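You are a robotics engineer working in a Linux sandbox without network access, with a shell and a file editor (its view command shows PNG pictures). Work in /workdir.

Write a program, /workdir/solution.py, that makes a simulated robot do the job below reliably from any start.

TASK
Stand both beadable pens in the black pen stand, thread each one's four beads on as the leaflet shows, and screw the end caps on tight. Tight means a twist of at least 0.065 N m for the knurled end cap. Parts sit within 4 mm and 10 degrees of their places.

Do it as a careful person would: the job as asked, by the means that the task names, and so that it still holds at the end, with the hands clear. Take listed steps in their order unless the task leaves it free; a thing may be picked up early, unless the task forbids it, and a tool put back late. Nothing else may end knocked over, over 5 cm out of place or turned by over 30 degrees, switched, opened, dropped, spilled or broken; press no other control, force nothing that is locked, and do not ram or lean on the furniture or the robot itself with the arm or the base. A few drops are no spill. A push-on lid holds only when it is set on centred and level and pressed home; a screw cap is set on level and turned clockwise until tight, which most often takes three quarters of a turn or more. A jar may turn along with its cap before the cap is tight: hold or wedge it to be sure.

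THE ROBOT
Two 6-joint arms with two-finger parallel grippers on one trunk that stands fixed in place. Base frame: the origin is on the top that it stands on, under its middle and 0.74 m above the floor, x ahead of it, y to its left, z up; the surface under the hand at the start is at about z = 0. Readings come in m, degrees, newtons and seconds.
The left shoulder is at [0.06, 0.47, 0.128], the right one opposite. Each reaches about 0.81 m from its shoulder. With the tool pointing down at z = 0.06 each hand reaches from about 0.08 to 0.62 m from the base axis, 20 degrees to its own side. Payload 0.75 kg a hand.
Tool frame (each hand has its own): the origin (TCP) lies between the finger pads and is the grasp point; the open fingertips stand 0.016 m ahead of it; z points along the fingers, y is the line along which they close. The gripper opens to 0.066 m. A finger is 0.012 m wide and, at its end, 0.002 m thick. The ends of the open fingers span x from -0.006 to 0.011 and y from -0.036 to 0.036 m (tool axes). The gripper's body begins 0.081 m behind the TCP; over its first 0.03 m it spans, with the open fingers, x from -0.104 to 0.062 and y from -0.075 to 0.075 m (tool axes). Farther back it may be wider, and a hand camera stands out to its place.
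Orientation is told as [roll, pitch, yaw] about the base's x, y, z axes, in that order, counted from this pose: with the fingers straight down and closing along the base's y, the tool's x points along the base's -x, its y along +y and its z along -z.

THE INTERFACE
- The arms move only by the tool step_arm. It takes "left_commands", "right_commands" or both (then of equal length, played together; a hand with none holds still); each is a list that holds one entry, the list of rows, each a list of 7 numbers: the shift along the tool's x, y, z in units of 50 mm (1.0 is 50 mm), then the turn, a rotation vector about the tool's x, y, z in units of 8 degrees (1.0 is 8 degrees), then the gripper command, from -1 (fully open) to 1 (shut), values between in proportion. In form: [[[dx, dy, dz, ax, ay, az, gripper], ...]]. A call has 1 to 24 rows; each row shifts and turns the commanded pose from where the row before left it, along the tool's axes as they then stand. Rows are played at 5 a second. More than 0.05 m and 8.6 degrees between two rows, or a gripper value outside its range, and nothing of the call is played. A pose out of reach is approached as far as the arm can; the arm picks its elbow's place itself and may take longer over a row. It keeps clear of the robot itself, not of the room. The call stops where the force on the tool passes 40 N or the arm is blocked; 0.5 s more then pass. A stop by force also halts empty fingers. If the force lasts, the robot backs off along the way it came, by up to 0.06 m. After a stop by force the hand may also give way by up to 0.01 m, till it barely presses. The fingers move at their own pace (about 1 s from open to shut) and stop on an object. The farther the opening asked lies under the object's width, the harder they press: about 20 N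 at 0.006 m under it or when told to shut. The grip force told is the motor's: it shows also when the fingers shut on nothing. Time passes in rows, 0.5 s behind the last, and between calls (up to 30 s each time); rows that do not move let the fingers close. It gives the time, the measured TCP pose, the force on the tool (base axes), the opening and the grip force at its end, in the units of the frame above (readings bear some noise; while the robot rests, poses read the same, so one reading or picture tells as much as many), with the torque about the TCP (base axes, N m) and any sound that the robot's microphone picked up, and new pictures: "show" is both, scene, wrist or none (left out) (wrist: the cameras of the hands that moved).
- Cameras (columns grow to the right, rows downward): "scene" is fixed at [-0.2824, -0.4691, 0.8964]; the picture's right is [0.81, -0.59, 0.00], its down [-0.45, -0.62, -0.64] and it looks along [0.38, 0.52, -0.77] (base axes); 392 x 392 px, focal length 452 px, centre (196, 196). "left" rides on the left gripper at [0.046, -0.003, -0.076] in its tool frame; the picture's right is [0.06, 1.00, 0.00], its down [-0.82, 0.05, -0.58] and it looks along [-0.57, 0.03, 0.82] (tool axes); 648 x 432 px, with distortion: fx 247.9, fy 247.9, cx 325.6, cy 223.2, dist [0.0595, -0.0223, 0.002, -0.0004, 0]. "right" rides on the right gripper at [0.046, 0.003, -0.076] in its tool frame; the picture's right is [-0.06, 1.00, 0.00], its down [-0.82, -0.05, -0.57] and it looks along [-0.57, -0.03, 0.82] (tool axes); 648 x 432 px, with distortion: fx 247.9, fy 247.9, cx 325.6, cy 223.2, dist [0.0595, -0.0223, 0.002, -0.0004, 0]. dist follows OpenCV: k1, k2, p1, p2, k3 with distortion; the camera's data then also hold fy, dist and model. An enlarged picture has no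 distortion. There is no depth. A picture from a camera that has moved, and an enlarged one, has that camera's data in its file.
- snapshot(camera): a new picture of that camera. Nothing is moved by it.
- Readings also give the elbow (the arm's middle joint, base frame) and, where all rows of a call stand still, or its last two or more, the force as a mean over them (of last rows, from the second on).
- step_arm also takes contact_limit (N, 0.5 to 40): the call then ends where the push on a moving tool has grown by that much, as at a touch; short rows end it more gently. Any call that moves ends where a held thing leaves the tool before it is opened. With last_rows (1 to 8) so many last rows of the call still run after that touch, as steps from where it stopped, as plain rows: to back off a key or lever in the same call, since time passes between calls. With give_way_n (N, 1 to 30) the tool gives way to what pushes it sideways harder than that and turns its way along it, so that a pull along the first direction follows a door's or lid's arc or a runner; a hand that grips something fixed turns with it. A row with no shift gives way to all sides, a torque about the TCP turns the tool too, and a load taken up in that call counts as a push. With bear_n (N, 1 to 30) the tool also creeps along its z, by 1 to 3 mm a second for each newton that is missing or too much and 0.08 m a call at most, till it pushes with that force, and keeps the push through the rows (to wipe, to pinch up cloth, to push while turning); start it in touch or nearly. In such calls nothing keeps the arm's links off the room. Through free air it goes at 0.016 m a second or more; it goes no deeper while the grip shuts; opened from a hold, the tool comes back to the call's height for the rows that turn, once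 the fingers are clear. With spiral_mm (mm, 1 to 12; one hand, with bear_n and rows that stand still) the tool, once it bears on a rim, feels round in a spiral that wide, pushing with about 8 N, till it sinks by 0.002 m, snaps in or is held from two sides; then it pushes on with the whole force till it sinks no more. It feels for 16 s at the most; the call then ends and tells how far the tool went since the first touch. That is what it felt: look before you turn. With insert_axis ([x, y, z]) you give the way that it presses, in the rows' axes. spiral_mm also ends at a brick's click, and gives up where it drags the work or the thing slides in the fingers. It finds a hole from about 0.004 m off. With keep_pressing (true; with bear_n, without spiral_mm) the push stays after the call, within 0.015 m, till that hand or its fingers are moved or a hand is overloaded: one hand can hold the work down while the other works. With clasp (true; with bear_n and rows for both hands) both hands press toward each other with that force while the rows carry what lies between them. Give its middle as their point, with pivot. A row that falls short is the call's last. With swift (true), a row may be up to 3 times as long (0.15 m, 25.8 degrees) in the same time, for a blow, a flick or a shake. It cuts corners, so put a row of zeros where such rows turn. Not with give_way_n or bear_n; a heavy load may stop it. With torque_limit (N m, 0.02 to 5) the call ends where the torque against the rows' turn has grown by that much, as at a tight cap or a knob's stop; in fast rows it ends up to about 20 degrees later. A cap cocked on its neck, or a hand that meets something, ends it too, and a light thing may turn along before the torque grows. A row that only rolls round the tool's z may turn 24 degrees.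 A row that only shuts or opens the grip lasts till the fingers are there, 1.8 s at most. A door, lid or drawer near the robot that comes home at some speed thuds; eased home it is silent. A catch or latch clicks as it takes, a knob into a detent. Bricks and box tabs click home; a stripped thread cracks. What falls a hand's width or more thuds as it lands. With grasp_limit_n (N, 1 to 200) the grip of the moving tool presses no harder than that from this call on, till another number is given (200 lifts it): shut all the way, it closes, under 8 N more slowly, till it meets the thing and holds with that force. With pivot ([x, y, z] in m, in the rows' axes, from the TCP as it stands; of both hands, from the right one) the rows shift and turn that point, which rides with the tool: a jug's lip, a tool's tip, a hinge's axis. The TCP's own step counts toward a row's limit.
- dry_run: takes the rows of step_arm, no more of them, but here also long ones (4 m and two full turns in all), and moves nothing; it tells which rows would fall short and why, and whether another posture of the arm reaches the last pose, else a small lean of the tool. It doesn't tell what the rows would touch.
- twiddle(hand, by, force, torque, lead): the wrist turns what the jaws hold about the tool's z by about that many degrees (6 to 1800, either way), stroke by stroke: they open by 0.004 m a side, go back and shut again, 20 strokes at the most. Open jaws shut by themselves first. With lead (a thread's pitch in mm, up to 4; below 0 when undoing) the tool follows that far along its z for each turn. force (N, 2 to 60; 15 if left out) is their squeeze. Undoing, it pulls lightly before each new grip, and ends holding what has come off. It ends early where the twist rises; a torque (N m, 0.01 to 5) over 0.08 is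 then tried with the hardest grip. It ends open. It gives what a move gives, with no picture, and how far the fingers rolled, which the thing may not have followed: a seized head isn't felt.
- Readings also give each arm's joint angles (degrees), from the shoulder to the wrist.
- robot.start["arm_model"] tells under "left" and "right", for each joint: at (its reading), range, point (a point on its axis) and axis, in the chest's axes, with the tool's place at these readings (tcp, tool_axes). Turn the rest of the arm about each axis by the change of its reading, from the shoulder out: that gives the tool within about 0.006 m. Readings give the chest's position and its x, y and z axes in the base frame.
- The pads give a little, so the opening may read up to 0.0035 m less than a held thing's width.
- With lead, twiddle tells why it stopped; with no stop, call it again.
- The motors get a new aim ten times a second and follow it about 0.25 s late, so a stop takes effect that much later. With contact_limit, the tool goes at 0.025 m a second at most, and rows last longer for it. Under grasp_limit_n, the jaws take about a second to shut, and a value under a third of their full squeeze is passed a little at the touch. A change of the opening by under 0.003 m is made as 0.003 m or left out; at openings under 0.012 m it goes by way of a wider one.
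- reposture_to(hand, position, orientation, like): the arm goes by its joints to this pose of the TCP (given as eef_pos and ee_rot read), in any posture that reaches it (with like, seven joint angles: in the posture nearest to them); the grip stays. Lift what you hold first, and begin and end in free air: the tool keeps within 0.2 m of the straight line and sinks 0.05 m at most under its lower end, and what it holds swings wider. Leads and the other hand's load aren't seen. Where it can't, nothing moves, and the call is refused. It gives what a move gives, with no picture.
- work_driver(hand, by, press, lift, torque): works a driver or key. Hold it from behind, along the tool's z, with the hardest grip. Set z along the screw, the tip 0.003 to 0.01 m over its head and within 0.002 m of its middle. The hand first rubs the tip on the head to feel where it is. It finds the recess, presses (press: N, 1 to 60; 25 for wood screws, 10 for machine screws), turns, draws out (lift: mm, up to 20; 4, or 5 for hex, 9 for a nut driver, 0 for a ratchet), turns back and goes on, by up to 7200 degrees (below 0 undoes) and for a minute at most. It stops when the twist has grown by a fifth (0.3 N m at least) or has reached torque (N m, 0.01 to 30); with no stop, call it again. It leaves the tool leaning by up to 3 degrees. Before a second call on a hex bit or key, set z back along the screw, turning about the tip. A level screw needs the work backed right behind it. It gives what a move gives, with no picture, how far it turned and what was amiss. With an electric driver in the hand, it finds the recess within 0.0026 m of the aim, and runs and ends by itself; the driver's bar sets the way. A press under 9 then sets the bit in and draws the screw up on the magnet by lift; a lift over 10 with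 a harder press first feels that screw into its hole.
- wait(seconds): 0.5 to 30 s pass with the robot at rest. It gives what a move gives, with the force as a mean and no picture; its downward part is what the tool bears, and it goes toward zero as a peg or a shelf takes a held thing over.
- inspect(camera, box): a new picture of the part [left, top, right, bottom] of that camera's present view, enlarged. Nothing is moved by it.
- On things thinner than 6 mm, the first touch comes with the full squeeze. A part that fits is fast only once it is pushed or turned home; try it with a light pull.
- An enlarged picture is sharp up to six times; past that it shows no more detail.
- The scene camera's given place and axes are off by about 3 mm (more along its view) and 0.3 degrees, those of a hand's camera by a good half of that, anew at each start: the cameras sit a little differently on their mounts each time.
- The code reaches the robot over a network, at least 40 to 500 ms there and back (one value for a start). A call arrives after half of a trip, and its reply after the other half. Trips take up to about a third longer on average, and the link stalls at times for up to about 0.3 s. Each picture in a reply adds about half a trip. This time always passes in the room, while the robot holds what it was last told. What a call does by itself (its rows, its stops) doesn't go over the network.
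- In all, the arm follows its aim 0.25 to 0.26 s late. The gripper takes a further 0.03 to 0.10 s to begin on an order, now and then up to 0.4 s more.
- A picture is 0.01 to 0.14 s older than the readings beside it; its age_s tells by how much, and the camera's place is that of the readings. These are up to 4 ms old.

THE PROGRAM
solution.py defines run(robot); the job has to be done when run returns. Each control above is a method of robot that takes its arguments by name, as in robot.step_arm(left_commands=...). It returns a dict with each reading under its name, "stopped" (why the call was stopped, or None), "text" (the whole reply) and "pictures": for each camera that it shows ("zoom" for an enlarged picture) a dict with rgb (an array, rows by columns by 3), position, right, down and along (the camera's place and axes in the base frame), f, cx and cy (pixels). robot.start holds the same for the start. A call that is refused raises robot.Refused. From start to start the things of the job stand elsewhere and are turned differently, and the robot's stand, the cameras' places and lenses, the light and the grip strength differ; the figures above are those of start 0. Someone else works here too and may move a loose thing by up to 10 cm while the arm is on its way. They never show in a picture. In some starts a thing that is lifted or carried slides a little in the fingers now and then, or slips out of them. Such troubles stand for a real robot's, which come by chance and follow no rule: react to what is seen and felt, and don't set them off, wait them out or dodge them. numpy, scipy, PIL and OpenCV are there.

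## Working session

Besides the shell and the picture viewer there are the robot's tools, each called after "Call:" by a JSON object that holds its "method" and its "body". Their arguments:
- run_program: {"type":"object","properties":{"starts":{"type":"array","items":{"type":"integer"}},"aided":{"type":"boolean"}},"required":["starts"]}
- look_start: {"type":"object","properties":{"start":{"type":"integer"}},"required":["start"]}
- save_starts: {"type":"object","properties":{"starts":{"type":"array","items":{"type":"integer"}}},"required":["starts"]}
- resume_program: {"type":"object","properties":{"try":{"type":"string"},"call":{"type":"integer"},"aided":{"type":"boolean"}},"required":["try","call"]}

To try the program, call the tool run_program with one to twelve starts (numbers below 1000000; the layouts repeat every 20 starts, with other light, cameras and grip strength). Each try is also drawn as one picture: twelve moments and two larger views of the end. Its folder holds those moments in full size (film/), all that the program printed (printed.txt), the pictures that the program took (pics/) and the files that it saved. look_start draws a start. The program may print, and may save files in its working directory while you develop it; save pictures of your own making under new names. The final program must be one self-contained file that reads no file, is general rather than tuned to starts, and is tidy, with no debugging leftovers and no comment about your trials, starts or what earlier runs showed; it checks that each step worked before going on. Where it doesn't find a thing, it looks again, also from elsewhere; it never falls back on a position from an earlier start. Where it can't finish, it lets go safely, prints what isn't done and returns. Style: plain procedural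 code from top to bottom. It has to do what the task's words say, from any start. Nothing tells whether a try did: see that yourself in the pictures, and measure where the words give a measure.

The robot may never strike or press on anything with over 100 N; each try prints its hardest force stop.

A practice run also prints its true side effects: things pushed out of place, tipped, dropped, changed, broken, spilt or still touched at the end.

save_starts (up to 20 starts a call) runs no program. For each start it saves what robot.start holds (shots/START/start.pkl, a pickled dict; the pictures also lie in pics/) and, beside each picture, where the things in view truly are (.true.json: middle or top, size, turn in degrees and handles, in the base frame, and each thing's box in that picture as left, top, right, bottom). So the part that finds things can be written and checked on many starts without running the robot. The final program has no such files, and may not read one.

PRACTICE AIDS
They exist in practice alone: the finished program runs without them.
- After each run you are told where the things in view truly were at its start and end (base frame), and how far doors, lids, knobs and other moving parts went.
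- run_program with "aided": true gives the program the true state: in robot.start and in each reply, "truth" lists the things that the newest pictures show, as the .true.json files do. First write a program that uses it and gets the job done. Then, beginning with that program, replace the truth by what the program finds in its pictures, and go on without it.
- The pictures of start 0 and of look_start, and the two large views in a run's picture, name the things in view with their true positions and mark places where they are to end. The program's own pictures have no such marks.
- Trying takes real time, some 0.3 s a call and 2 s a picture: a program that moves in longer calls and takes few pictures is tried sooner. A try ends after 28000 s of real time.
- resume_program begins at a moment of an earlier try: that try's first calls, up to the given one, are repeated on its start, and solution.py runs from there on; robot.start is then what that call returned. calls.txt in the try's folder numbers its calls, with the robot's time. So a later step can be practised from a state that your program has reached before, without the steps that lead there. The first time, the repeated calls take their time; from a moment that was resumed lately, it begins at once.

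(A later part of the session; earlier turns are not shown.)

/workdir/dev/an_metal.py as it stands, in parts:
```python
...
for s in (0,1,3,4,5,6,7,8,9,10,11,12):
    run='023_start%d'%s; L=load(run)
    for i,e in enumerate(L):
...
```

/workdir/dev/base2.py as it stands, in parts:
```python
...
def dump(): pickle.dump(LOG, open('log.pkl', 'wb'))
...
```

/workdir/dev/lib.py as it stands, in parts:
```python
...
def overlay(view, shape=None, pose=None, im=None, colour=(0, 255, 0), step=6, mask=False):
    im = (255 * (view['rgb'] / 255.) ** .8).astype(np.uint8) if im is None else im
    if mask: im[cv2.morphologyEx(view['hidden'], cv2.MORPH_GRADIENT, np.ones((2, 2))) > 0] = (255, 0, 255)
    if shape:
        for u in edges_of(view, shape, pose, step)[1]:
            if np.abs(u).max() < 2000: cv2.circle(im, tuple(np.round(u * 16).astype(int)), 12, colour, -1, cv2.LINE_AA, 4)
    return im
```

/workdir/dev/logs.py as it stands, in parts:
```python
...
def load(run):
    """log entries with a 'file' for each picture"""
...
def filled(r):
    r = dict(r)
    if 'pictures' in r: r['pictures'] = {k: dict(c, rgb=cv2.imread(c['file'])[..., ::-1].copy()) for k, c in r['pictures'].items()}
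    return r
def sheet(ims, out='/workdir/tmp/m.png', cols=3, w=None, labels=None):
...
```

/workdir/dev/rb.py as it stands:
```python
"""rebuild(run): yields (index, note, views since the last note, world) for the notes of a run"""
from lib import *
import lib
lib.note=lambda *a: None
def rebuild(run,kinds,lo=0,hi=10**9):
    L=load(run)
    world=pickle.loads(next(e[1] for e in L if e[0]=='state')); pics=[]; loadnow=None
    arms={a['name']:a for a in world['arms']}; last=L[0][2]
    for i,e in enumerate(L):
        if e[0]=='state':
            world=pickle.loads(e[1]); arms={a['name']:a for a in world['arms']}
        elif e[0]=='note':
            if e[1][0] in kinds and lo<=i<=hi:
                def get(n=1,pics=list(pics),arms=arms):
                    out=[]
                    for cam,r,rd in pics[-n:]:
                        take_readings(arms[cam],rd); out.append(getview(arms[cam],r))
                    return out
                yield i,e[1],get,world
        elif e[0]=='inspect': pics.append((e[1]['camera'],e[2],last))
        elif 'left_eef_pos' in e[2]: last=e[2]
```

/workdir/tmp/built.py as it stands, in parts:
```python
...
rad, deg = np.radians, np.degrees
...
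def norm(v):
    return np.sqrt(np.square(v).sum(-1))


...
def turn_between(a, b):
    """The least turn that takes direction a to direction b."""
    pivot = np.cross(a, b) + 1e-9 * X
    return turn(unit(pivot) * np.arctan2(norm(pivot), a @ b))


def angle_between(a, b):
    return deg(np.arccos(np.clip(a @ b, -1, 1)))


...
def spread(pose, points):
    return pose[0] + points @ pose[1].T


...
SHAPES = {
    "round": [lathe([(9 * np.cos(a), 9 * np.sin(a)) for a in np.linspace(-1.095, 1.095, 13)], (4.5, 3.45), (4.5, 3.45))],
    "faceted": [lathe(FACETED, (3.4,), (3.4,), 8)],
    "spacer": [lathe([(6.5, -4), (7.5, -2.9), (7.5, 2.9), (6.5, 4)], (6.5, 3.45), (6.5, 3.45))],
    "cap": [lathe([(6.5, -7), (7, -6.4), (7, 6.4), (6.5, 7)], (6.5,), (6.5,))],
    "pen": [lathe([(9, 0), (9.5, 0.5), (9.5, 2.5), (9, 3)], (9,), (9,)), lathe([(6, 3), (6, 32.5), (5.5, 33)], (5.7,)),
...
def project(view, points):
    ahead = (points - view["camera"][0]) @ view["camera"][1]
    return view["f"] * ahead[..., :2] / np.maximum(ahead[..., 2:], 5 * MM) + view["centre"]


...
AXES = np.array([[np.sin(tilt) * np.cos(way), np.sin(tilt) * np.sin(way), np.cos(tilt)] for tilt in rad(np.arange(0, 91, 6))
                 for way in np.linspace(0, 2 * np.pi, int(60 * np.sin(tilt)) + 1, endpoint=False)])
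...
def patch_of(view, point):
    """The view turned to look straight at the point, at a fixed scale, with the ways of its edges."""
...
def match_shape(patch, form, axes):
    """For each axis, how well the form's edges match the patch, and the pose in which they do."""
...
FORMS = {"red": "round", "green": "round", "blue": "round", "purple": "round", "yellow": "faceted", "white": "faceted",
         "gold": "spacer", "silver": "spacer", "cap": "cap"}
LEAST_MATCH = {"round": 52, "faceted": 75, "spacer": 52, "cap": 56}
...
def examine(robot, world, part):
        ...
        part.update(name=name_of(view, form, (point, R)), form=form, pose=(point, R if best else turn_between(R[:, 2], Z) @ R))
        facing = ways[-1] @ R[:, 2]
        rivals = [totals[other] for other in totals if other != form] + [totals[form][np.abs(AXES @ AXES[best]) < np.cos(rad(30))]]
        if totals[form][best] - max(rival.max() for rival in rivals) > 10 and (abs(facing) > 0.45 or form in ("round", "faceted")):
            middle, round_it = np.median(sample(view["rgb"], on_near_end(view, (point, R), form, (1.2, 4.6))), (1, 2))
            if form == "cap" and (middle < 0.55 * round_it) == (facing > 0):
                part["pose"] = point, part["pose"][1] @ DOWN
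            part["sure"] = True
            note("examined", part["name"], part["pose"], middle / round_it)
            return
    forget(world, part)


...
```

View /workdir/tmp/m.png

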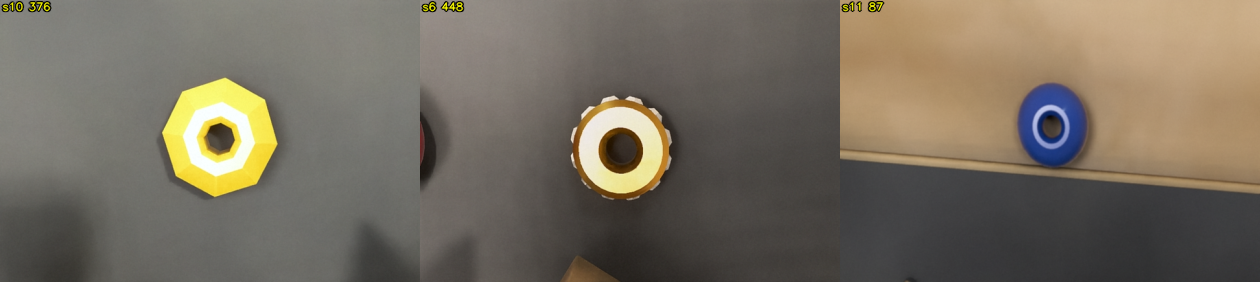

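```bash
cd /workdir/dev; cat > an_colset.py <<'EOF'
from rb import *
import sys
data=[]
runs=['023_start%d'%s for s in (0,1,3,4,5,6,7,8,9,10,11,12)]+['022_start%d'%s for s in (2,)]
for run in runs:
    L=load(run)
    for i,n,get,w in rebuild(run,('spot','examined','sight')):
        k=n[0]; p={'spot':lambda:n[1],'examined':lambda:n[2][0],'sight':lambda:n[3][0]}[k]()
        r=next(L[m][2] for m in range(i,0,-1) if L[m][2] and L[m][2].get('truth'))
        T=[t for t in r['truth'] if ('bead' in t['name'].split()[-1:] or 'cap' in t['name']) and norm(np.array(t['centre'])-p)<(0.011 if p[2]<0.07 else 0.02)]
        if k=='sight': T=[t for t in T if n[1] in t['name']] if n[4]>20 else []
        if not T: continue
        name=T[0]['name'].split()[0].replace('knurled','cap'); form=FORMS[name]
        try: v=get()[0]
        except Exception as e: continue
        if k=='spot':
            sc,ps=match_shape(patch_of(v,p),form,AXES)
            if sc.max()<LEAST_MATCH[form]-10: continue
            pose=ps[sc.argmax()]
        else: pose=n[2] if k=='examined' else n[3]
        pa=patch_of(v,pose[0])
        data.append(dict(run=run,i=i,kind=k,name=name,form=form,pose=pose,patch={a:pa[a] for a in('camera','f','centre','rgb','seen')},grey=np.median(v['arm']['greys'],0),arm=v['arm']['name']))
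    print(run,len(data),flush=True)
pickle.dump(data,open('/workdir/tmp/colset.pkl','wb'))
EOF
export OPENBLAS_NUM_THREADS=1; time python3 an_colset.py | tail -2
python3 - <<'EOF'
from lib import *
D=pickle.load(open('/workdir/tmp/colset.pkl','rb'))
import collections; print(collections.Counter((d['name']) for d in D))
print({(d['run'][4:],d['arm'][0]):tuple(np.round(d['grey']).astype(int).tolist()) for d in D})
for nm in (('gold','silver'),('yellow','white'),('blue','purple')):
    ims=[d['patch']['rgb'][14:-14,14:-14] for n in nm for d in [d for d in D if d['name']==n][:72]]
    sheet(ims,out='/workdir/tmp/c_%s.png'%nm[0],cols=18)
EOF
```

```text
023_start12 680
022_start2 755
Counter({'cap': 179, 'purple': 80, 'blue': 75, 'gold': 75, 'red': 74, 'yellow': 74, 'white': 68, 'silver': 68, 'green': 62})
{('start0', 'r'): (75, 73, 70), ('start0', 'l'): (78, 73, 69), ('start1', 'r'): (72, 72, 70), ('start1', 'l'): (74, 73, 70), ('start3', 'r'): (58, 56, 60), ('start3', 'l'): (76, 72, 72), ('start4', 'r'): (80, 76, 74), ('start4', 'l'): (79, 75, 74), ('start5', 'r'): (88, 85, 83), ('start5', 'l'): (90, 89, 90), ('start6', 'r'): (94, 90, 86), ('start6', 'l'): (90, 84, 80), ('start7', 'r'): (69, 68, 64), ('start7', 'l'): (70, 67, 60), ('start8', 'r'): (80, 80, 82), ('start8', 'l'): (70, 69, 70), ('start9', 'r'): (75, 69, 65), ('start9', 'l'): (74, 66, 60), ('start10', 'r'): (86, 82, 78), ('start10', 'l'): (91, 90, 86), ('start11', 'r'): (65, 64, 65), ('start11', 'l'): (71, 71, 72), ('start12', 'r'): (81, 73, 68), ('start12', 'l'): (81, 78, 78), ('start2', 'r'): (72, 68, 70), ('start2', 'l'): (78, 78, 78)}
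real	0m31.001s
user	0m30.145s
sys	0m0.463s
```

View /workdir/tmp/c_gold.png

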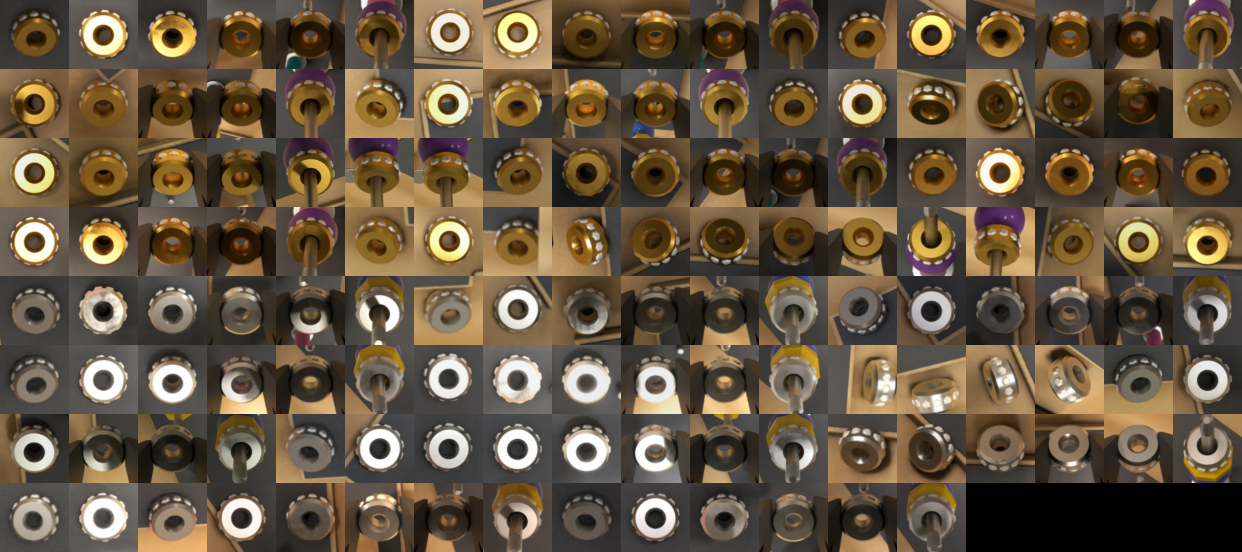

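View /workdir/tmp/c_yellow.png

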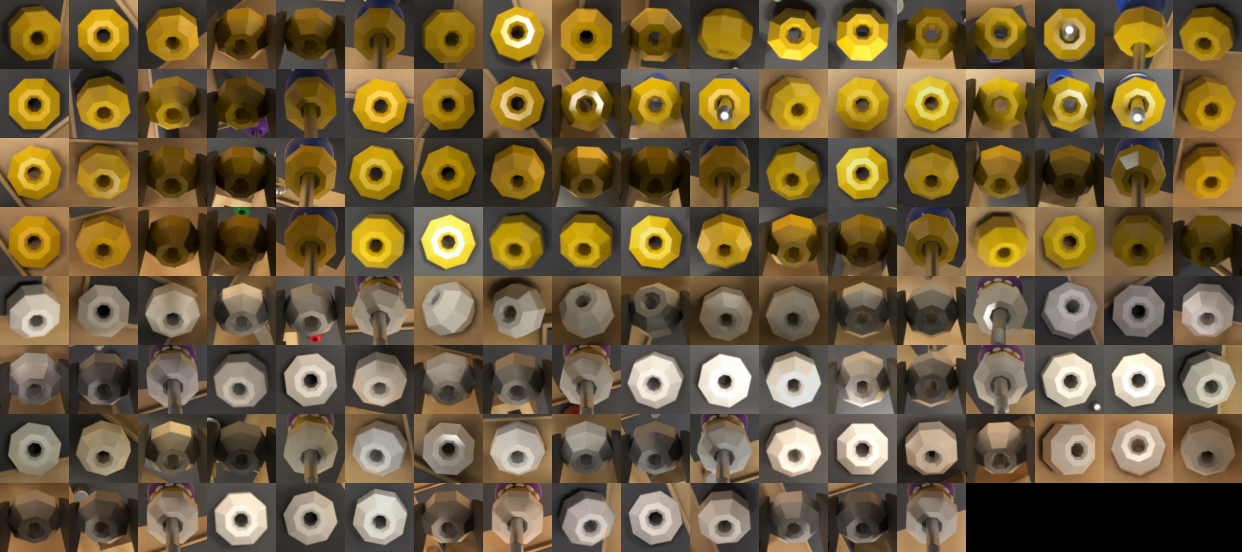

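View /workdir/tmp/c_blue.png

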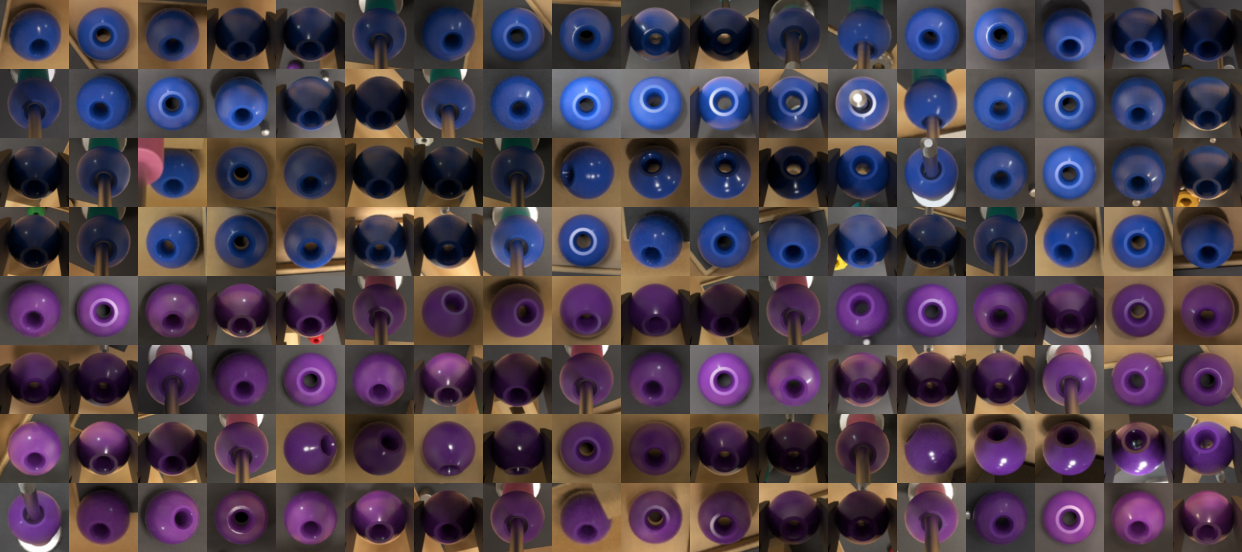

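```bash
cd /workdir/dev; cat > an_col2.py <<'EOF'
from lib import *
D=pickle.load(open('/workdir/tmp/colset.pkl','rb'))
def feat(d,lo,hi,off,shrink):
    pa=d['patch']; pts=spread(d['pose'],SHAPES[d['form']][0]['corners']*shrink)
    m=np.zeros(pa['seen'].shape,np.uint8); cv2.fillConvexPoly(m,cv2.convexHull(np.round(project(pa,pts)).astype(np.int32)),1)
    rgb=pa['rgb'][(m>0)&pa['seen']]
    if len(rgb)<50: rgb=pa['rgb'][m>0]
    b=(rgb+off)/d['grey']; sh=b/b.sum(1,keepdims=True)
    o=np.argsort(sh.min(1)); n=len(o)
    b=(np.mean(rgb[o[int(lo*n):int(hi*n)]],0)+1)/d['grey']
    return b/b.sum()
for par in ((0.1,0.3,4,.85),(0.1,0.4,10,.85),(0.05,0.25,10,.9),(0.15,0.5,10,.9)):
    F=np.array([feat(d,*par) for d in D]); print(par)
    for n in FORMS:
        f=F[[d['name']==n for d in D]]
        print('  %-7s'%n,'r %.3f %.3f %.3f  g %.3f %.3f %.3f  b %.3f %.3f %.3f'%tuple(np.percentile(f,[0,50,100],axis=0).T.ravel()), 'b top',np.sort(f[:,2])[-4:],'b low',np.sort(f[:,2])[:4])
EOF
python3 an_col2.py
```

```text
(0.1, 0.3, 4, 0.85)
  red     r 0.622 0.720 0.839  g 0.077 0.135 0.211  b 0.083 0.145 0.172 b top [0.17 0.17 0.17 0.17] b low [0.08 0.08 0.08 0.08]
  green   r 0.127 0.187 0.301  g 0.466 0.555 0.668  b 0.191 0.254 0.270 b top [0.27 0.27 0.27 0.27] b low [0.19 0.19 0.19 0.2 ]
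  blue    r 0.077 0.143 0.217  g 0.228 0.271 0.283  b 0.501 0.587 0.680 b top [0.67 0.67 0.68 0.68] b low [0.5  0.5  0.52 0.52]
  purple  r 0.355 0.366 0.399  g 0.124 0.175 0.211  b 0.409 0.463 0.507 b top [0.5  0.5  0.5  0.51] b low [0.41 0.43 0.43 0.43]
  yellow  r 0.448 0.536 0.566  g 0.389 0.423 0.444  b 0.007 0.039 0.140 b top [0.07 0.07 0.08 0.14] b low [0.01 0.01 0.01 0.02]
  white   r 0.324 0.365 0.395  g 0.336 0.339 0.343  b 0.264 0.296 0.337 b top [0.32 0.33 0.33 0.34] b low [0.26 0.27 0.27 0.27]
  gold    r 0.349 0.523 0.576  g 0.340 0.366 0.379  b 0.065 0.111 0.311 b top [0.23 0.23 0.26 0.31] b low [0.07 0.07 0.07 0.07]
  silver  r 0.314 0.375 0.436  g 0.331 0.340 0.347  b 0.220 0.285 0.350 b top [0.35 0.35 0.35 0.35] b low [0.22 0.22 0.23 0.24]
  cap     r 0.304 0.406 0.467  g 0.327 0.341 0.350  b 0.192 0.253 0.360 b top [0.35 0.35 0.36 0.36] b low [0.19 0.19 0.19 0.2 ]
(0.1, 0.4, 10, 0.85)
  red     r 0.619 0.691 0.800  g 0.089 0.156 0.213  b 0.106 0.148 0.175 b top [0.17 0.17 0.17 0.18] b low [0.11 0.11 0.12 0.12]
  green   r 0.135 0.219 0.314  g 0.468 0.529 0.636  b 0.198 0.250 0.271 b top [0.27 0.27 0.27 0.27] b low [0.2  0.2  0.21 0.21]
  blue    r 0.084 0.158 0.225  g 0.236 0.272 0.284  b 0.492 0.571 0.660 b top [0.65 0.65 0.66 0.66] b low [0.49 0.49 0.51 0.51]
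  purple  r 0.355 0.365 0.393  g 0.136 0.181 0.218  b 0.403 0.456 0.494 b top [0.49 0.49 0.49 0.49] b low [0.4  0.43 0.43 0.43]
  yellow  r 0.438 0.530 0.561  g 0.387 0.422 0.442  b 0.012 0.048 0.151 b top [0.08 0.09 0.1  0.15] b low [0.01 0.01 0.02 0.02]
  white   r 0.328 0.363 0.390  g 0.335 0.339 0.343  b 0.270 0.299 0.335 b top [0.33 0.33 0.33 0.33] b low [0.27 0.27 0.27 0.27]
  gold    r 0.325 0.511 0.553  g 0.337 0.369 0.381  b 0.084 0.119 0.338 b top [0.25 0.25 0.28 0.34] b low [0.08 0.08 0.09 0.09]
  silver  r 0.314 0.371 0.433  g 0.332 0.339 0.347  b 0.223 0.289 0.350 b top [0.35 0.35 0.35 0.35] b low [0.22 0.22 0.23 0.24]
  cap     r 0.306 0.388 0.462  g 0.328 0.341 0.350  b 0.194 0.273 0.361 b top [0.35 0.35 0.36 0.36] b low [0.19 0.2  0.2  0.2 ]
(0.05, 0.25, 10, 0.9)
  red     r 0.624 0.730 0.835  g 0.075 0.130 0.214  b 0.085 0.138 0.170 b top [0.16 0.16 0.17 0.17] b low [0.09 0.09 0.1  0.1 ]
  green   r 0.129 0.192 0.317  g 0.453 0.548 0.662  b 0.197 0.252 0.271 b top [0.27 0.27 0.27 0.27] b low [0.2 0.2 0.2 0.2]
  blue    r 0.077 0.137 0.208  g 0.233 0.271 0.281  b 0.511 0.595 0.681 b top [0.67 0.67 0.68 0.68] b low [0.51 0.51 0.52 0.53]
  purple  r 0.355 0.366 0.401  g 0.128 0.170 0.208  b 0.412 0.465 0.504 b top [0.5 0.5 0.5 0.5] b low [0.41 0.43 0.43 0.44]
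  yellow  r 0.460 0.538 0.565  g 0.387 0.425 0.446  b 0.006 0.036 0.124 b top [0.07 0.07 0.1  0.12] b low [0.01 0.01 0.01 0.01]
  white   r 0.322 0.373 0.403  g 0.336 0.339 0.343  b 0.257 0.289 0.338 b top [0.32 0.32 0.33 0.34] b low [0.26 0.26 0.26 0.26]
  gold    r 0.460 0.531 0.579  g 0.348 0.363 0.375  b 0.068 0.103 0.179 b top [0.16 0.17 0.17 0.18] b low [0.07 0.07 0.07 0.07]
  silver  r 0.320 0.383 0.437  g 0.333 0.340 0.348  b 0.218 0.277 0.346 b top [0.33 0.33 0.34 0.35] b low [0.22 0.22 0.22 0.23]
  cap     r 0.304 0.421 0.487  g 0.329 0.342 0.350  b 0.176 0.236 0.362 b top [0.35 0.35 0.35 0.36] b low [0.18 0.19 0.19 0.19]
(0.15, 0.5, 10, 0.9)
  red     r 0.602 0.673 0.716  g 0.135 0.177 0.221  b 0.133 0.153 0.182 b top [0.17 0.17 0.18 0.18] b low [0.13 0.14 0.14 0.14]
  green   r 0.144 0.253 0.336  g 0.449 0.509 0.586  b 0.203 0.246 0.270 b top [0.27 0.27 0.27 0.27] b low [0.2  0.2  0.21 0.21]
  blue    r 0.104 0.173 0.261  g 0.248 0.275 0.288  b 0.453 0.549 0.630 b top [0.59 0.59 0.59 0.63] b low [0.45 0.47 0.48 0.49]
  purple  r 0.355 0.365 0.392  g 0.150 0.190 0.230  b 0.389 0.441 0.482 b top [0.47 0.48 0.48 0.48] b low [0.39 0.41 0.42 0.42]
  yellow  r 0.431 0.525 0.561  g 0.387 0.418 0.439  b 0.013 0.057 0.159 b top [0.08 0.09 0.1  0.16] b low [0.01 0.03 0.03 0.03]
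  white   r 0.329 0.361 0.388  g 0.335 0.339 0.343  b 0.273 0.301 0.336 b top [0.33 0.33 0.33 0.34] b low [0.27 0.27 0.28 0.28]
  gold    r 0.330 0.504 0.538  g 0.339 0.372 0.381  b 0.090 0.125 0.331 b top [0.25 0.27 0.27 0.33] b low [0.09 0.09 0.09 0.09]
  silver  r 0.315 0.364 0.430  g 0.332 0.339 0.346  b 0.227 0.295 0.350 b top [0.34 0.35 0.35 0.35] b low [0.23 0.23 0.24 0.24]
  cap     r 0.303 0.378 0.457  g 0.328 0.340 0.350  b 0.200 0.283 0.364 b top [0.35 0.35 0.35 0.36] b low [0.2  0.21 0.22 0.22]
```

```bash
cd /workdir/dev; cat > an_col3.py <<'EOF'
exec(open('an_col2.py').read().split('for par')[0])
G=[d for d in D if d['name']=='gold'];S=[d for d in D if d['name']=='silver']
for par in ((0.05,0.25,10,.9),(0.02,0.15,10,.9),(0.0,0.1,10,.9),(0.0,0.15,10,.95),(0.0,0.15,20,.9),(0.03,0.12,4,.9),(0.0,0.08,15,.95),(0,0.15,10,1.)):
    g=np.sort([feat(d,*par)[2] for d in G]);s=np.sort([feat(d,*par)[2] for d in S])
    print(par,' '.join('%.3f'%v for v in g[-5:]),'|',' '.join('%.3f'%v for v in s[:5]))
par=(0.0,0.15,10,.9)
F=np.array([feat(d,*par) for d in D])
for n in FORMS:
    f=F[[d['name']==n for d in D]]
    print('  %-7s'%n,'r %.3f %.3f %.3f  g %.3f %.3f %.3f  b %.3f %.3f %.3f'%tuple(np.percentile(f,[0,50,100],axis=0).T.ravel()))
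EOF
python3 an_col3.py; python3 show.py 023_start9 -,spot,trim,metal | awk '/step cap teal/{f=1} f' | cut -c1-140 | grep -v "examine \| lower " | head -120
```

```text
(0.05, 0.25, 10, 0.9) 0.152 0.159 0.166 0.167 0.179 | 0.218 0.218 0.222 0.231 0.232
(0.02, 0.15, 10, 0.9) 0.113 0.113 0.119 0.121 0.126 | 0.213 0.214 0.217 0.221 0.221
(0.0, 0.1, 10, 0.9) 0.102 0.103 0.105 0.112 0.117 | 0.205 0.210 0.212 0.213 0.213
(0.0, 0.15, 10, 0.95) 0.110 0.111 0.118 0.118 0.123 | 0.213 0.213 0.215 0.215 0.217
(0.0, 0.15, 20, 0.9) 0.123 0.123 0.126 0.128 0.136 | 0.213 0.213 0.216 0.219 0.220
(0.03, 0.12, 4, 0.9) 0.102 0.107 0.109 0.116 0.119 | 0.212 0.213 0.214 0.216 0.218
(0.0, 0.08, 15, 0.95) 0.110 0.113 0.117 0.117 0.120 | 0.202 0.209 0.211 0.211 0.212
(0, 0.15, 10, 1.0) 0.112 0.115 0.119 0.120 0.125 | 0.213 0.213 0.214 0.215 0.215
  red     r 0.635 0.778 0.858  g 0.067 0.098 0.204  b 0.075 0.123 0.162
  green   r 0.116 0.160 0.299  g 0.468 0.592 0.675  b 0.193 0.248 0.271
  blue    r 0.073 0.107 0.186  g 0.228 0.268 0.279  b 0.535 0.628 0.687
  purple  r 0.355 0.369 0.407  g 0.116 0.154 0.198  b 0.423 0.476 0.512
  yellow  r 0.470 0.543 0.571  g 0.391 0.427 0.448  b 0.005 0.027 0.111
  white   r 0.319 0.382 0.421  g 0.336 0.340 0.343  b 0.238 0.278 0.343
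  gold    r 0.507 0.563 0.626  g 0.330 0.358 0.378  b 0.040 0.079 0.123
  silver  r 0.336 0.402 0.443  g 0.332 0.341 0.348  b 0.212 0.257 0.330
  cap     r 0.303 0.432 0.527  g 0.322 0.343 0.350  b 0.151 0.222 0.364
1535 c768 t1027 step cap teal
1536 c768 t1027 grasp cap cost 1.64 left (228.8 119.9 24.5) yaw-75 p-0 open 32
1542 c773 t1032 sight cap moved (-0.2 1.0 0.4) t0/az-90->t1/az85 score 52 share 0.72 cap
1553 c778 t1038 closed cap False w13.1 (0.8 1.0 11.0) lean2 skew0
1556 c780 t1040 sight cap moved (1.0 0.5 -0.6) t1/az102->t1/az-41 score 34 share 0.75 cap
1557 c780 t1040 load cap (1.2 1.1 11.3) lean0 skew0 w13.1
1559 c780 t1040 mount cap left yaw165 p-0 holds True
1568 c788 t1050 pen teal n=3 (171.5 -38.0 47.7) t0/az-53 share 0.61 moved (-0.3 -2.6 0.2)
1570 c789 t1050 sight cap moved (2.5 0.7 0.2) t0/az-49->t2/az-24 score 41 share 0.71 cap
1571 c789 t1050 load cap (3.1 -0.2 11.7) lean2 skew0 w13.1
1598 c800 t1138 twiddle fingers rolled: 467.0
1600 c801 t1204 twiddle fingers rolled: 246.0
1602 c802 t1270 twiddle fingers rolled: 720.0
1604 c803 t1343 twiddle fingers rolled: 700.0
1608 c806 t1347 sight cap moved (-0.4 -1.5 2.2) t0/az-53->t0/az-168 score 68 share 0.80 cap
1610 c806 t1347 step cap pink
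1611 c806 t1347 grasp cap cost 5.76 right (52.6 -249.8 17.9) yaw3 p-0 open 32
1618 c812 t1361 sight cap moved (0.4 0.5 1.4) t11/az93->t11/az97 score 50 share 0.50 cap
1633 c819 t1370 closed cap False w12.6 (0.5 0.0 12.1) lean1 skew9
1636 c821 t1371 sight cap moved (0.3 -0.3 -0.9) t2/az134->t10/az-17 score 36 share 0.66 cap
1637 c821 t1371 load cap (0.4 -0.3 12.6) lean-9 skew-4 w12.6
1639 c821 t1371 mount cap right None holds True
1640 c821 t1371 set down cap cost 2.51 (99.3 61.7 20.7) yaw-60 p-10
1671 c841 t1404 examined silver (101.3 63.6 9.6) t16/az-148 hole 1.00
2159 t1703 STOP step_arm stopped in row 20 (left hand): the force on the tool passed its limit at 53 N (the readings are from after the stop
cpu 264 pictures 636
```

```bash
cd /workdir/dev; python3 show.py 023_start9 1640 1680 -,trim| cut -c1-160; python3 - <<'EOF'
from rb import *
L=load('023_start9')
for i in range(2150,2165):
    e=L[i]
    if e[2] and 'left_eef_pos' in e[2]: print(i,e[0],e[2]['left_eef_pos'],e[2]['left_ee_rot'],e[2]['left_force'],e[2]['left_joint angles'],e[2]['left_elbow'],e[2]['stopped'])
    elif e[0]=='note': print(i,e[1][:2])
print([(t['name'],t['centre'],t.get('size'),t.get('yaw')) for t in L[0][2]['truth'] if 'bead' not in t['name'] or 'board' in t['name'] or 'leaf' in t['name']])
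print({t['name']:(t['centre'],t.get('size'),t.get('top_z')) for e in L if e[2] for t in e[2].get('truth') or [] if 'bead' not in t['name'] or 'leaf' in t['name']})
ims=[];labs=[]
for i,n,get,w in rebuild('023_start9',('examine','sight'),1612,1672):
    ims.append(get()[0]['rgb']); labs.append('%d %s'%(i,n[0]))
    print(i,[(t['centre'],t['tilt']) for m in [next(m for m in range(i,0,-1) if L[m][2] and L[m][2].get('truth'))] for t in L[m][2]['truth'] if 'cap' in t['name']])
sheet(ims,w=420,labels=labs)
EOF
```

```text
1640 c821 t1371 set down cap cost 2.51 (99.3 61.7 20.7) yaw-60 p-10
1669 c841 t1404 examine cap (99.9 63.4 13.0) {'faceted': -25, 'spacer': 21, 'cap': 6}
1670 c841 t1404 metal [0.3  0.33 0.37]
1671 c841 t1404 examined silver (101.3 63.6 9.6) t16/az-148 hole 1.00
1678 c847 t1415 metal [0.44 0.35 0.21]
1679 c847 t1415 spot (201.9 182.4) silver -27
cpu 264 pictures 636
2150 step_arm [0.254, 0.4691, 0.3051] [-1.6, 1.8, 3.2] [0.4, 0.6, 0.4] [-1.4, -27.9, 0.0, 101.8, 1.8, 108.0, 2.3] [-0.0281, 0.4679, 0.421] None
2153 ('spot', array([ 0.4 , -0.38,  0.01]))
2155 ('spot', array([ 0.45, -0.38,  0.01]))
2157 ('spot', array([ 0.37, -0.34,  0.01]))
2158 step_arm [0.2538, 0.4692, 0.305] [-1.6, 1.9, 3.2] [0.8, -0.8, 1.0] [-1.5, -28.0, 0.0, 101.8, 1.7, 108.0, 2.2] [-0.0281, 0.4679, 0.421] None
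2159 step_arm [0.5403, 0.4814, 0.2371] [0.0, -3.8, -152.9] [-5.6, -1.0, 2.0] [-2.0, 30.4, 0.0, 44.1, 1.6, 108.9, -154.4] [0.2631, 0.4769, 0.3571] stopped in row 20 (left hand): the force on the tool passed its limit at 53 N (the readings are from after the stop); the commanded pose is now the measured one
2160 step_arm [0.4995, 0.456, 0.2393] [2.3, 14.4, -155.8] [2.5, -0.5, 0.6] [3.9, 6.3, 0.0, 81.2, -4.8, 78.7, -151.8] [0.1521, 0.4639, 0.4199] None
2162 step_arm [0.2528, 0.468, 0.3047] [-1.5, -0.3, 3.0] [0.7, -0.4, 1.2] [-0.9, -29.5, 0.0, 102.8, 1.5, 106.3, 2.5] [-0.0358, 0.4681, 0.418] None
2163 step_arm [0.2524, 0.4681, 0.3044] [-1.5, -0.2, 3.1] [1.2, -0.3, 0.6] [-0.9, -29.6, 0.0, 102.9, 1.5, 106.4, 2.6] [-0.0358, 0.4681, 0.418] None
[('black pen stand', [0.177, 0.004, 0.024], [0.14, 0.056, 0.048], -99.0), ('pink t-shirt', [0.412, -0.461, 0.026], None, None), ('bead board', [0.15, -0.195, 0.025], [0.16, 0.18, 0.05], -90.0), ('bead board', [0.15, 0.185, 0.025], [0.16, 0.18, 0.05], -90.0)]
{'black pen stand': ([0.175, 0.004, 0.024], [0.14, 0.056, 0.048], None), 'pink t-shirt': ([0.412, -0.461, 0.026], None, 0.073), 'beaded pens leaflet': ([0.427, 0.043, 0.133], [0.42, 0.193, 0.265], None), 'knurled end cap': ([0.097, 0.065, 0.007], [0.014, 0.014, 0.014], None)}
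1618 [([0.051, -0.249, 0.007], 0)]
1636 [([0.051, -0.248, 0.047], 0)]
1669 [([0.097, 0.065, 0.007], 0)]
```

View /workdir/tmp/m.png

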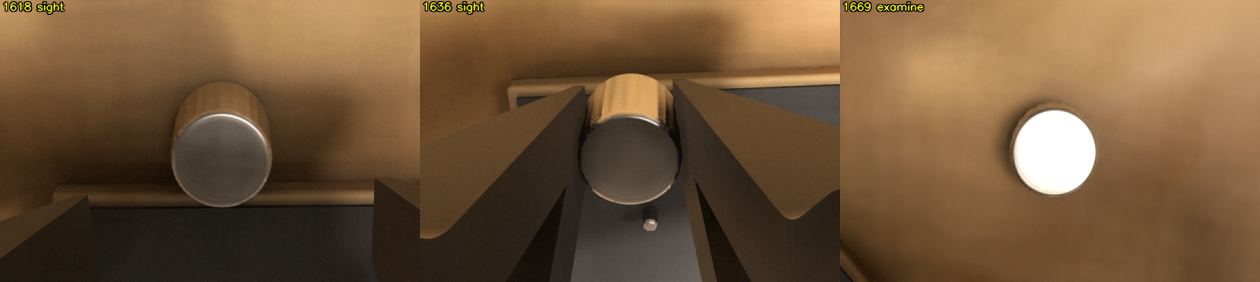

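```bash
cd /workdir/dev; cat ../runs/023_start9/calls.txt | awk '$2>1698 && $2<1710' | head -5; ls ../runs/023_start9/film; python3 - <<'EOF'
from rb import *
L=load('023_start9')
ims=[];labs=[]
for i in range(2159,2200):
    if L[i][0]=='inspect': ims.append(filled(L[i][2])['pictures']['zoom']['rgb']); labs.append(i); break
ims.append(cv2.imread(sorted(glob.glob('/workdir/runs/023_start9/film/*'))[-1])[...,::-1]); labs.append('end')
sheet(ims,out='/workdir/tmp/m2.png',w=640,labels=labs,cols=2)
for e in L[:]:
    if e[0]=='note' and e[1][0]=='examined' and e[1][1]=='cap': print(e[1][2][0])
EOF
```

```text
1081 1702.7 s step_arm
1082 1703.9 s step_arm
1083 1704.1 s inspect
1084 1709.2 s step_arm
00_0s.png
01_52s.png
02_98s.png
03_158s.png
04_250s.png
05_392s.png
06_632s.png
07_782s.png
08_963s.png
09_1269s.png
10_1570s.png
11_1853s.png
[ 0.05 -0.25  0.01]
[0.23 0.12 0.01]
```

View /workdir/tmp/m2.png

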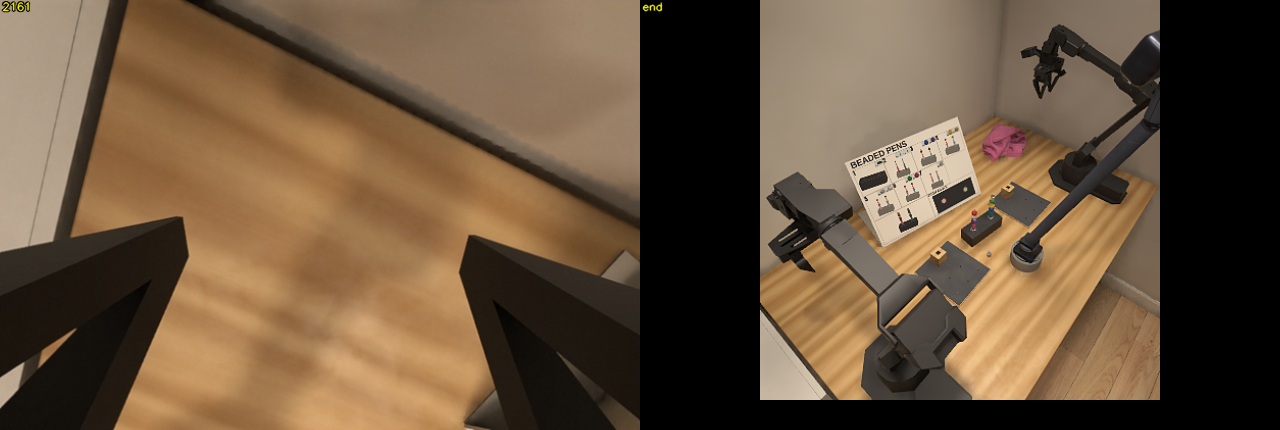

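```bash
cd /workdir/dev; cat > an_axerr.py <<'EOF'
from rb import *
import json,collections
tl=collections.defaultdict(list)
for d in sorted(glob.glob('/workdir/shots/*')):
    seen={}
    for f in glob.glob(d+'/pics/*.true.json'):
        J=json.load(open(f)); J=J if isinstance(J,list) else J.get('things',J)
        for t in J:
            if isinstance(t,dict) and ('cap' in t['name'] or t['name'].endswith('bead')): seen[t['name'],tuple(t['centre'])]=t.get('tilt')
    for (n,c),t in seen.items(): tl[n.split()[1]].append(t)
for k,v in tl.items(): print(k,len(v),sorted(t for t in v if t))
E=collections.defaultdict(list)
for s in (0,1,3,4,5,6,7,8,9,10,11,12):
    L=load('023_start%d'%s)
    for i,e in enumerate(L):
        if e[0]=='note' and e[1][0] in('examined','sight'):
            n=e[1]; pose=n[2] if n[0]=='examined' else n[3]; p=pose[0]
            r=next(L[m][2] for m in range(i,0,-1) if L[m][2] and L[m][2].get('truth'))
            T=[t for t in r['truth'] if n[1] in t['name'] and norm(np.array(t['centre'])-p)<0.016]
            if T and (n[0]=='examined' or n[4]>20):
                t=angle_between(pose[1][:,2],Z); t=min(t,180-t); tt=min(T[0]['tilt'],180-T[0]['tilt'])
                held=L[i+1][0]=='note' and L[i+1][1][0]=='load'
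                if n[0]=='examined' or held: E[FORMS[n[1]],n[0]].append((round(abs(t-tt)),s,i,round(t),tt))
for k,v in sorted(E.items()): print(k,len(v),'median',np.median([x[0] for x in v]),sorted(v)[::-1][:9])
EOF
python3 an_axerr.py
```

```text
round 71 [48, 71, 71, 90, 90, 90, 90, 109, 109, 109, 132, 132, 180]
faceted 35 [3, 51, 51, 51, 90, 180, 180, 180, 180, 180]
spacer 31 [37, 38, 41, 50]
end 31 [88, 90, 90, 90, 90, 90, 90, 90]
('cap', 'examined') 38 median 0.0 [(18, 7, 486, 18, 0), (17, 8, 606, 17, 0), (11, 9, 739, 11, 0), (11, 3, 860, 11, 0), (3, 8, 1093, 87, 90), (3, 5, 855, 87, 90), (3, 4, 940, 87, 90), (2, 12, 829, 88, 90), (2, 10, 397, 88, 90)]
('cap', 'sight') 49 median 1.0 [(19, 8, 927, 19, 0), (13, 12, 848, 76, 89), (12, 5, 876, 78, 90), (10, 9, 1636, 10, 0), (10, 0, 956, 10, 0), (6, 4, 961, 84, 90), (4, 7, 1077, 5, 1), (4, 5, 1100, 84, 88), (4, 0, 802, 4, 0)]
('faceted', 'examined') 24 median 0.0 [(12, 1, 736, 12, 0), (2, 5, 674, 2, 0), (1, 9, 615, 1, 0), (1, 1, 405, 1, 0), (0, 12, 619, 51, 51), (0, 12, 395, 0, 0), (0, 10, 388, 0, 0), (0, 9, 1315, 0, 0), (0, 9, 726, 0, 0)]
('faceted', 'sight') 41 median 0.0 [(2, 1, 510, 48, 50), (1, 12, 427, 0, 1), (1, 9, 1355, 7, 8), (1, 9, 1340, 1, 0), (1, 9, 1217, 1, 0), (1, 9, 645, 1, 0), (1, 8, 748, 0, 1), (1, 5, 689, 1, 0), (1, 5, 466, 1, 0)]
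('round', 'examined') 43 median 0.0 [(0, 12, 768, 0, 0), (0, 12, 703, 0, 0), (0, 12, 332, 0, 0), (0, 12, 257, 0, 0), (0, 10, 317, 0, 0), (0, 10, 254, 0, 0), (0, 9, 1467, 0, 0), (0, 9, 1394, 0, 0), (0, 9, 546, 0, 0)]
('round', 'sight') 79 median 0.0 [(1, 12, 796, 1, 0), (1, 12, 783, 1, 0), (1, 12, 733, 1, 0), (1, 12, 349, 1, 0), (1, 12, 287, 1, 0), (1, 10, 287, 1, 0), (1, 9, 1503, 0, 1), (1, 9, 1490, 1, 0), (1, 9, 575, 1, 0)]
('spacer', 'examined') 24 median 0.0 [(10, 1, 450, 10, 0), (8, 10, 381, 8, 0), (4, 8, 569, 4, 0), (2, 9, 683, 2, 0), (2, 5, 523, 2, 0), (2, 0, 526, 2, 0), (0, 12, 552, 0, 0), (0, 12, 463, 36, 36), (0, 10, 393, 0, 0)]
```

```bash
cd /workdir/dev; cat > an_inhand.py <<'EOF'
from rb import *
ims=[];labs=[]
for s in (0,1,3,4,5,6,7,8,9,10,11,12):
    run='023_start%d'%s; L=load(run)
    for i,n,get,w in rebuild(run,('sight',)):
        held=L[i+1][0]=='note' and L[i+1][1][0]=='load'
        if not held: continue
        r=next(L[m][2] for m in range(i,0,-1) if L[m][2] and L[m][2].get('truth'))
        T=[t for t in r['truth'] if n[1] in t['name'] and norm(np.array(t['centre'])-n[3][0])<0.016]
        if not T: continue
        f=lambda t:min(t,180-t)
        te,tf,tt=f(angle_between(n[2][1][:,2],Z)),f(angle_between(n[3][1][:,2],Z)),f(T[0]['tilt'])
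        mv=(n[3][0]-n[2][0])*1000
        if abs(te-tt)>4 or abs(tf-tt)>4 or norm(mv)>3.2:
            txt='s%d %d %s exp %.0f found %.0f true %.0f moved %s'%(s,i,n[1],te,tf,tt,np.round(mv,1))
            if n[1]=='cap':
                v=get()[0]; axis=n[2][1][:,2]
                axes=AXES[AXES[:,2]>=np.cos(rad(20))-1e-6]@turn_between(Z,axis).T
                sc,ps=match_shape(patch_of(v,n[2][0]),'cap',axes)
                txt+=' | score0 %.0f best %.0f at %.0f'%(sc[0],sc.max(),angle_between(axes[sc.argmax()],axis))
                ims.append(overlay(v,SHAPES['cap'],n[3])[60:380,160:480]); labs.append(txt[:45])
            print(txt)
sheet(ims,w=250,cols=5,labels=labs)
EOF
python3 an_inhand.py
```

```text
s0 909 cap exp 5 found 22 true 22 moved [-0.1  1.6 -1.2] | score0 22 best 50 at 18
s0 956 cap exp 1 found 10 true 0 moved [-1.8  0.1  0.4] | score0 47 best 48 at 12
s1 751 white exp 11 found 1 true 1 moved [ 1.7 -0.6 -1.9]
s3 883 cap exp 9 found 1 true 2 moved [-1.1  0.5  1.5] | score0 24 best 30 at 12
s4 961 cap exp 90 found 84 true 90 moved [ 0.  -0.2 -0.2] | score0 55 best 58 at 6
s5 876 cap exp 89 found 78 true 90 moved [ 1.6  0.1 -1.7] | score0 56 best 63 at 12
s5 1100 cap exp 88 found 84 true 88 moved [-0.5 -2.7 -0.8] | score0 52 best 53 at 12
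s6 408 yellow exp 0 found 0 true 0 moved [ 2.3  2.4 -0.3]
s7 1077 cap exp 19 found 5 true 1 moved [-2.2  0.7 -0.1] | score0 16 best 43 at 18
s8 927 cap exp 16 found 19 true 0 moved [ 0.1 -0.9  1.4] | score0 41 best 42 at 12
s8 1118 cap exp 89 found 88 true 85 moved [-0.6  0.2 -0.4] | score0 31 best 35 at 6
s9 1355 white exp 1 found 7 true 8 moved [-1.1 -0.9 -0.4]
s9 1636 cap exp 2 found 10 true 0 moved [ 0.3 -0.3 -0.9] | score0 29 best 36 at 12
s12 848 cap exp 89 found 76 true 89 moved [ 2.1  3.6 -0.5] | score0 55 best 64 at 12
s12 1008 cap exp 1 found 1 true 1 moved [-0.7  3.3 -0.2] | score0 38 best 38 at 0
```

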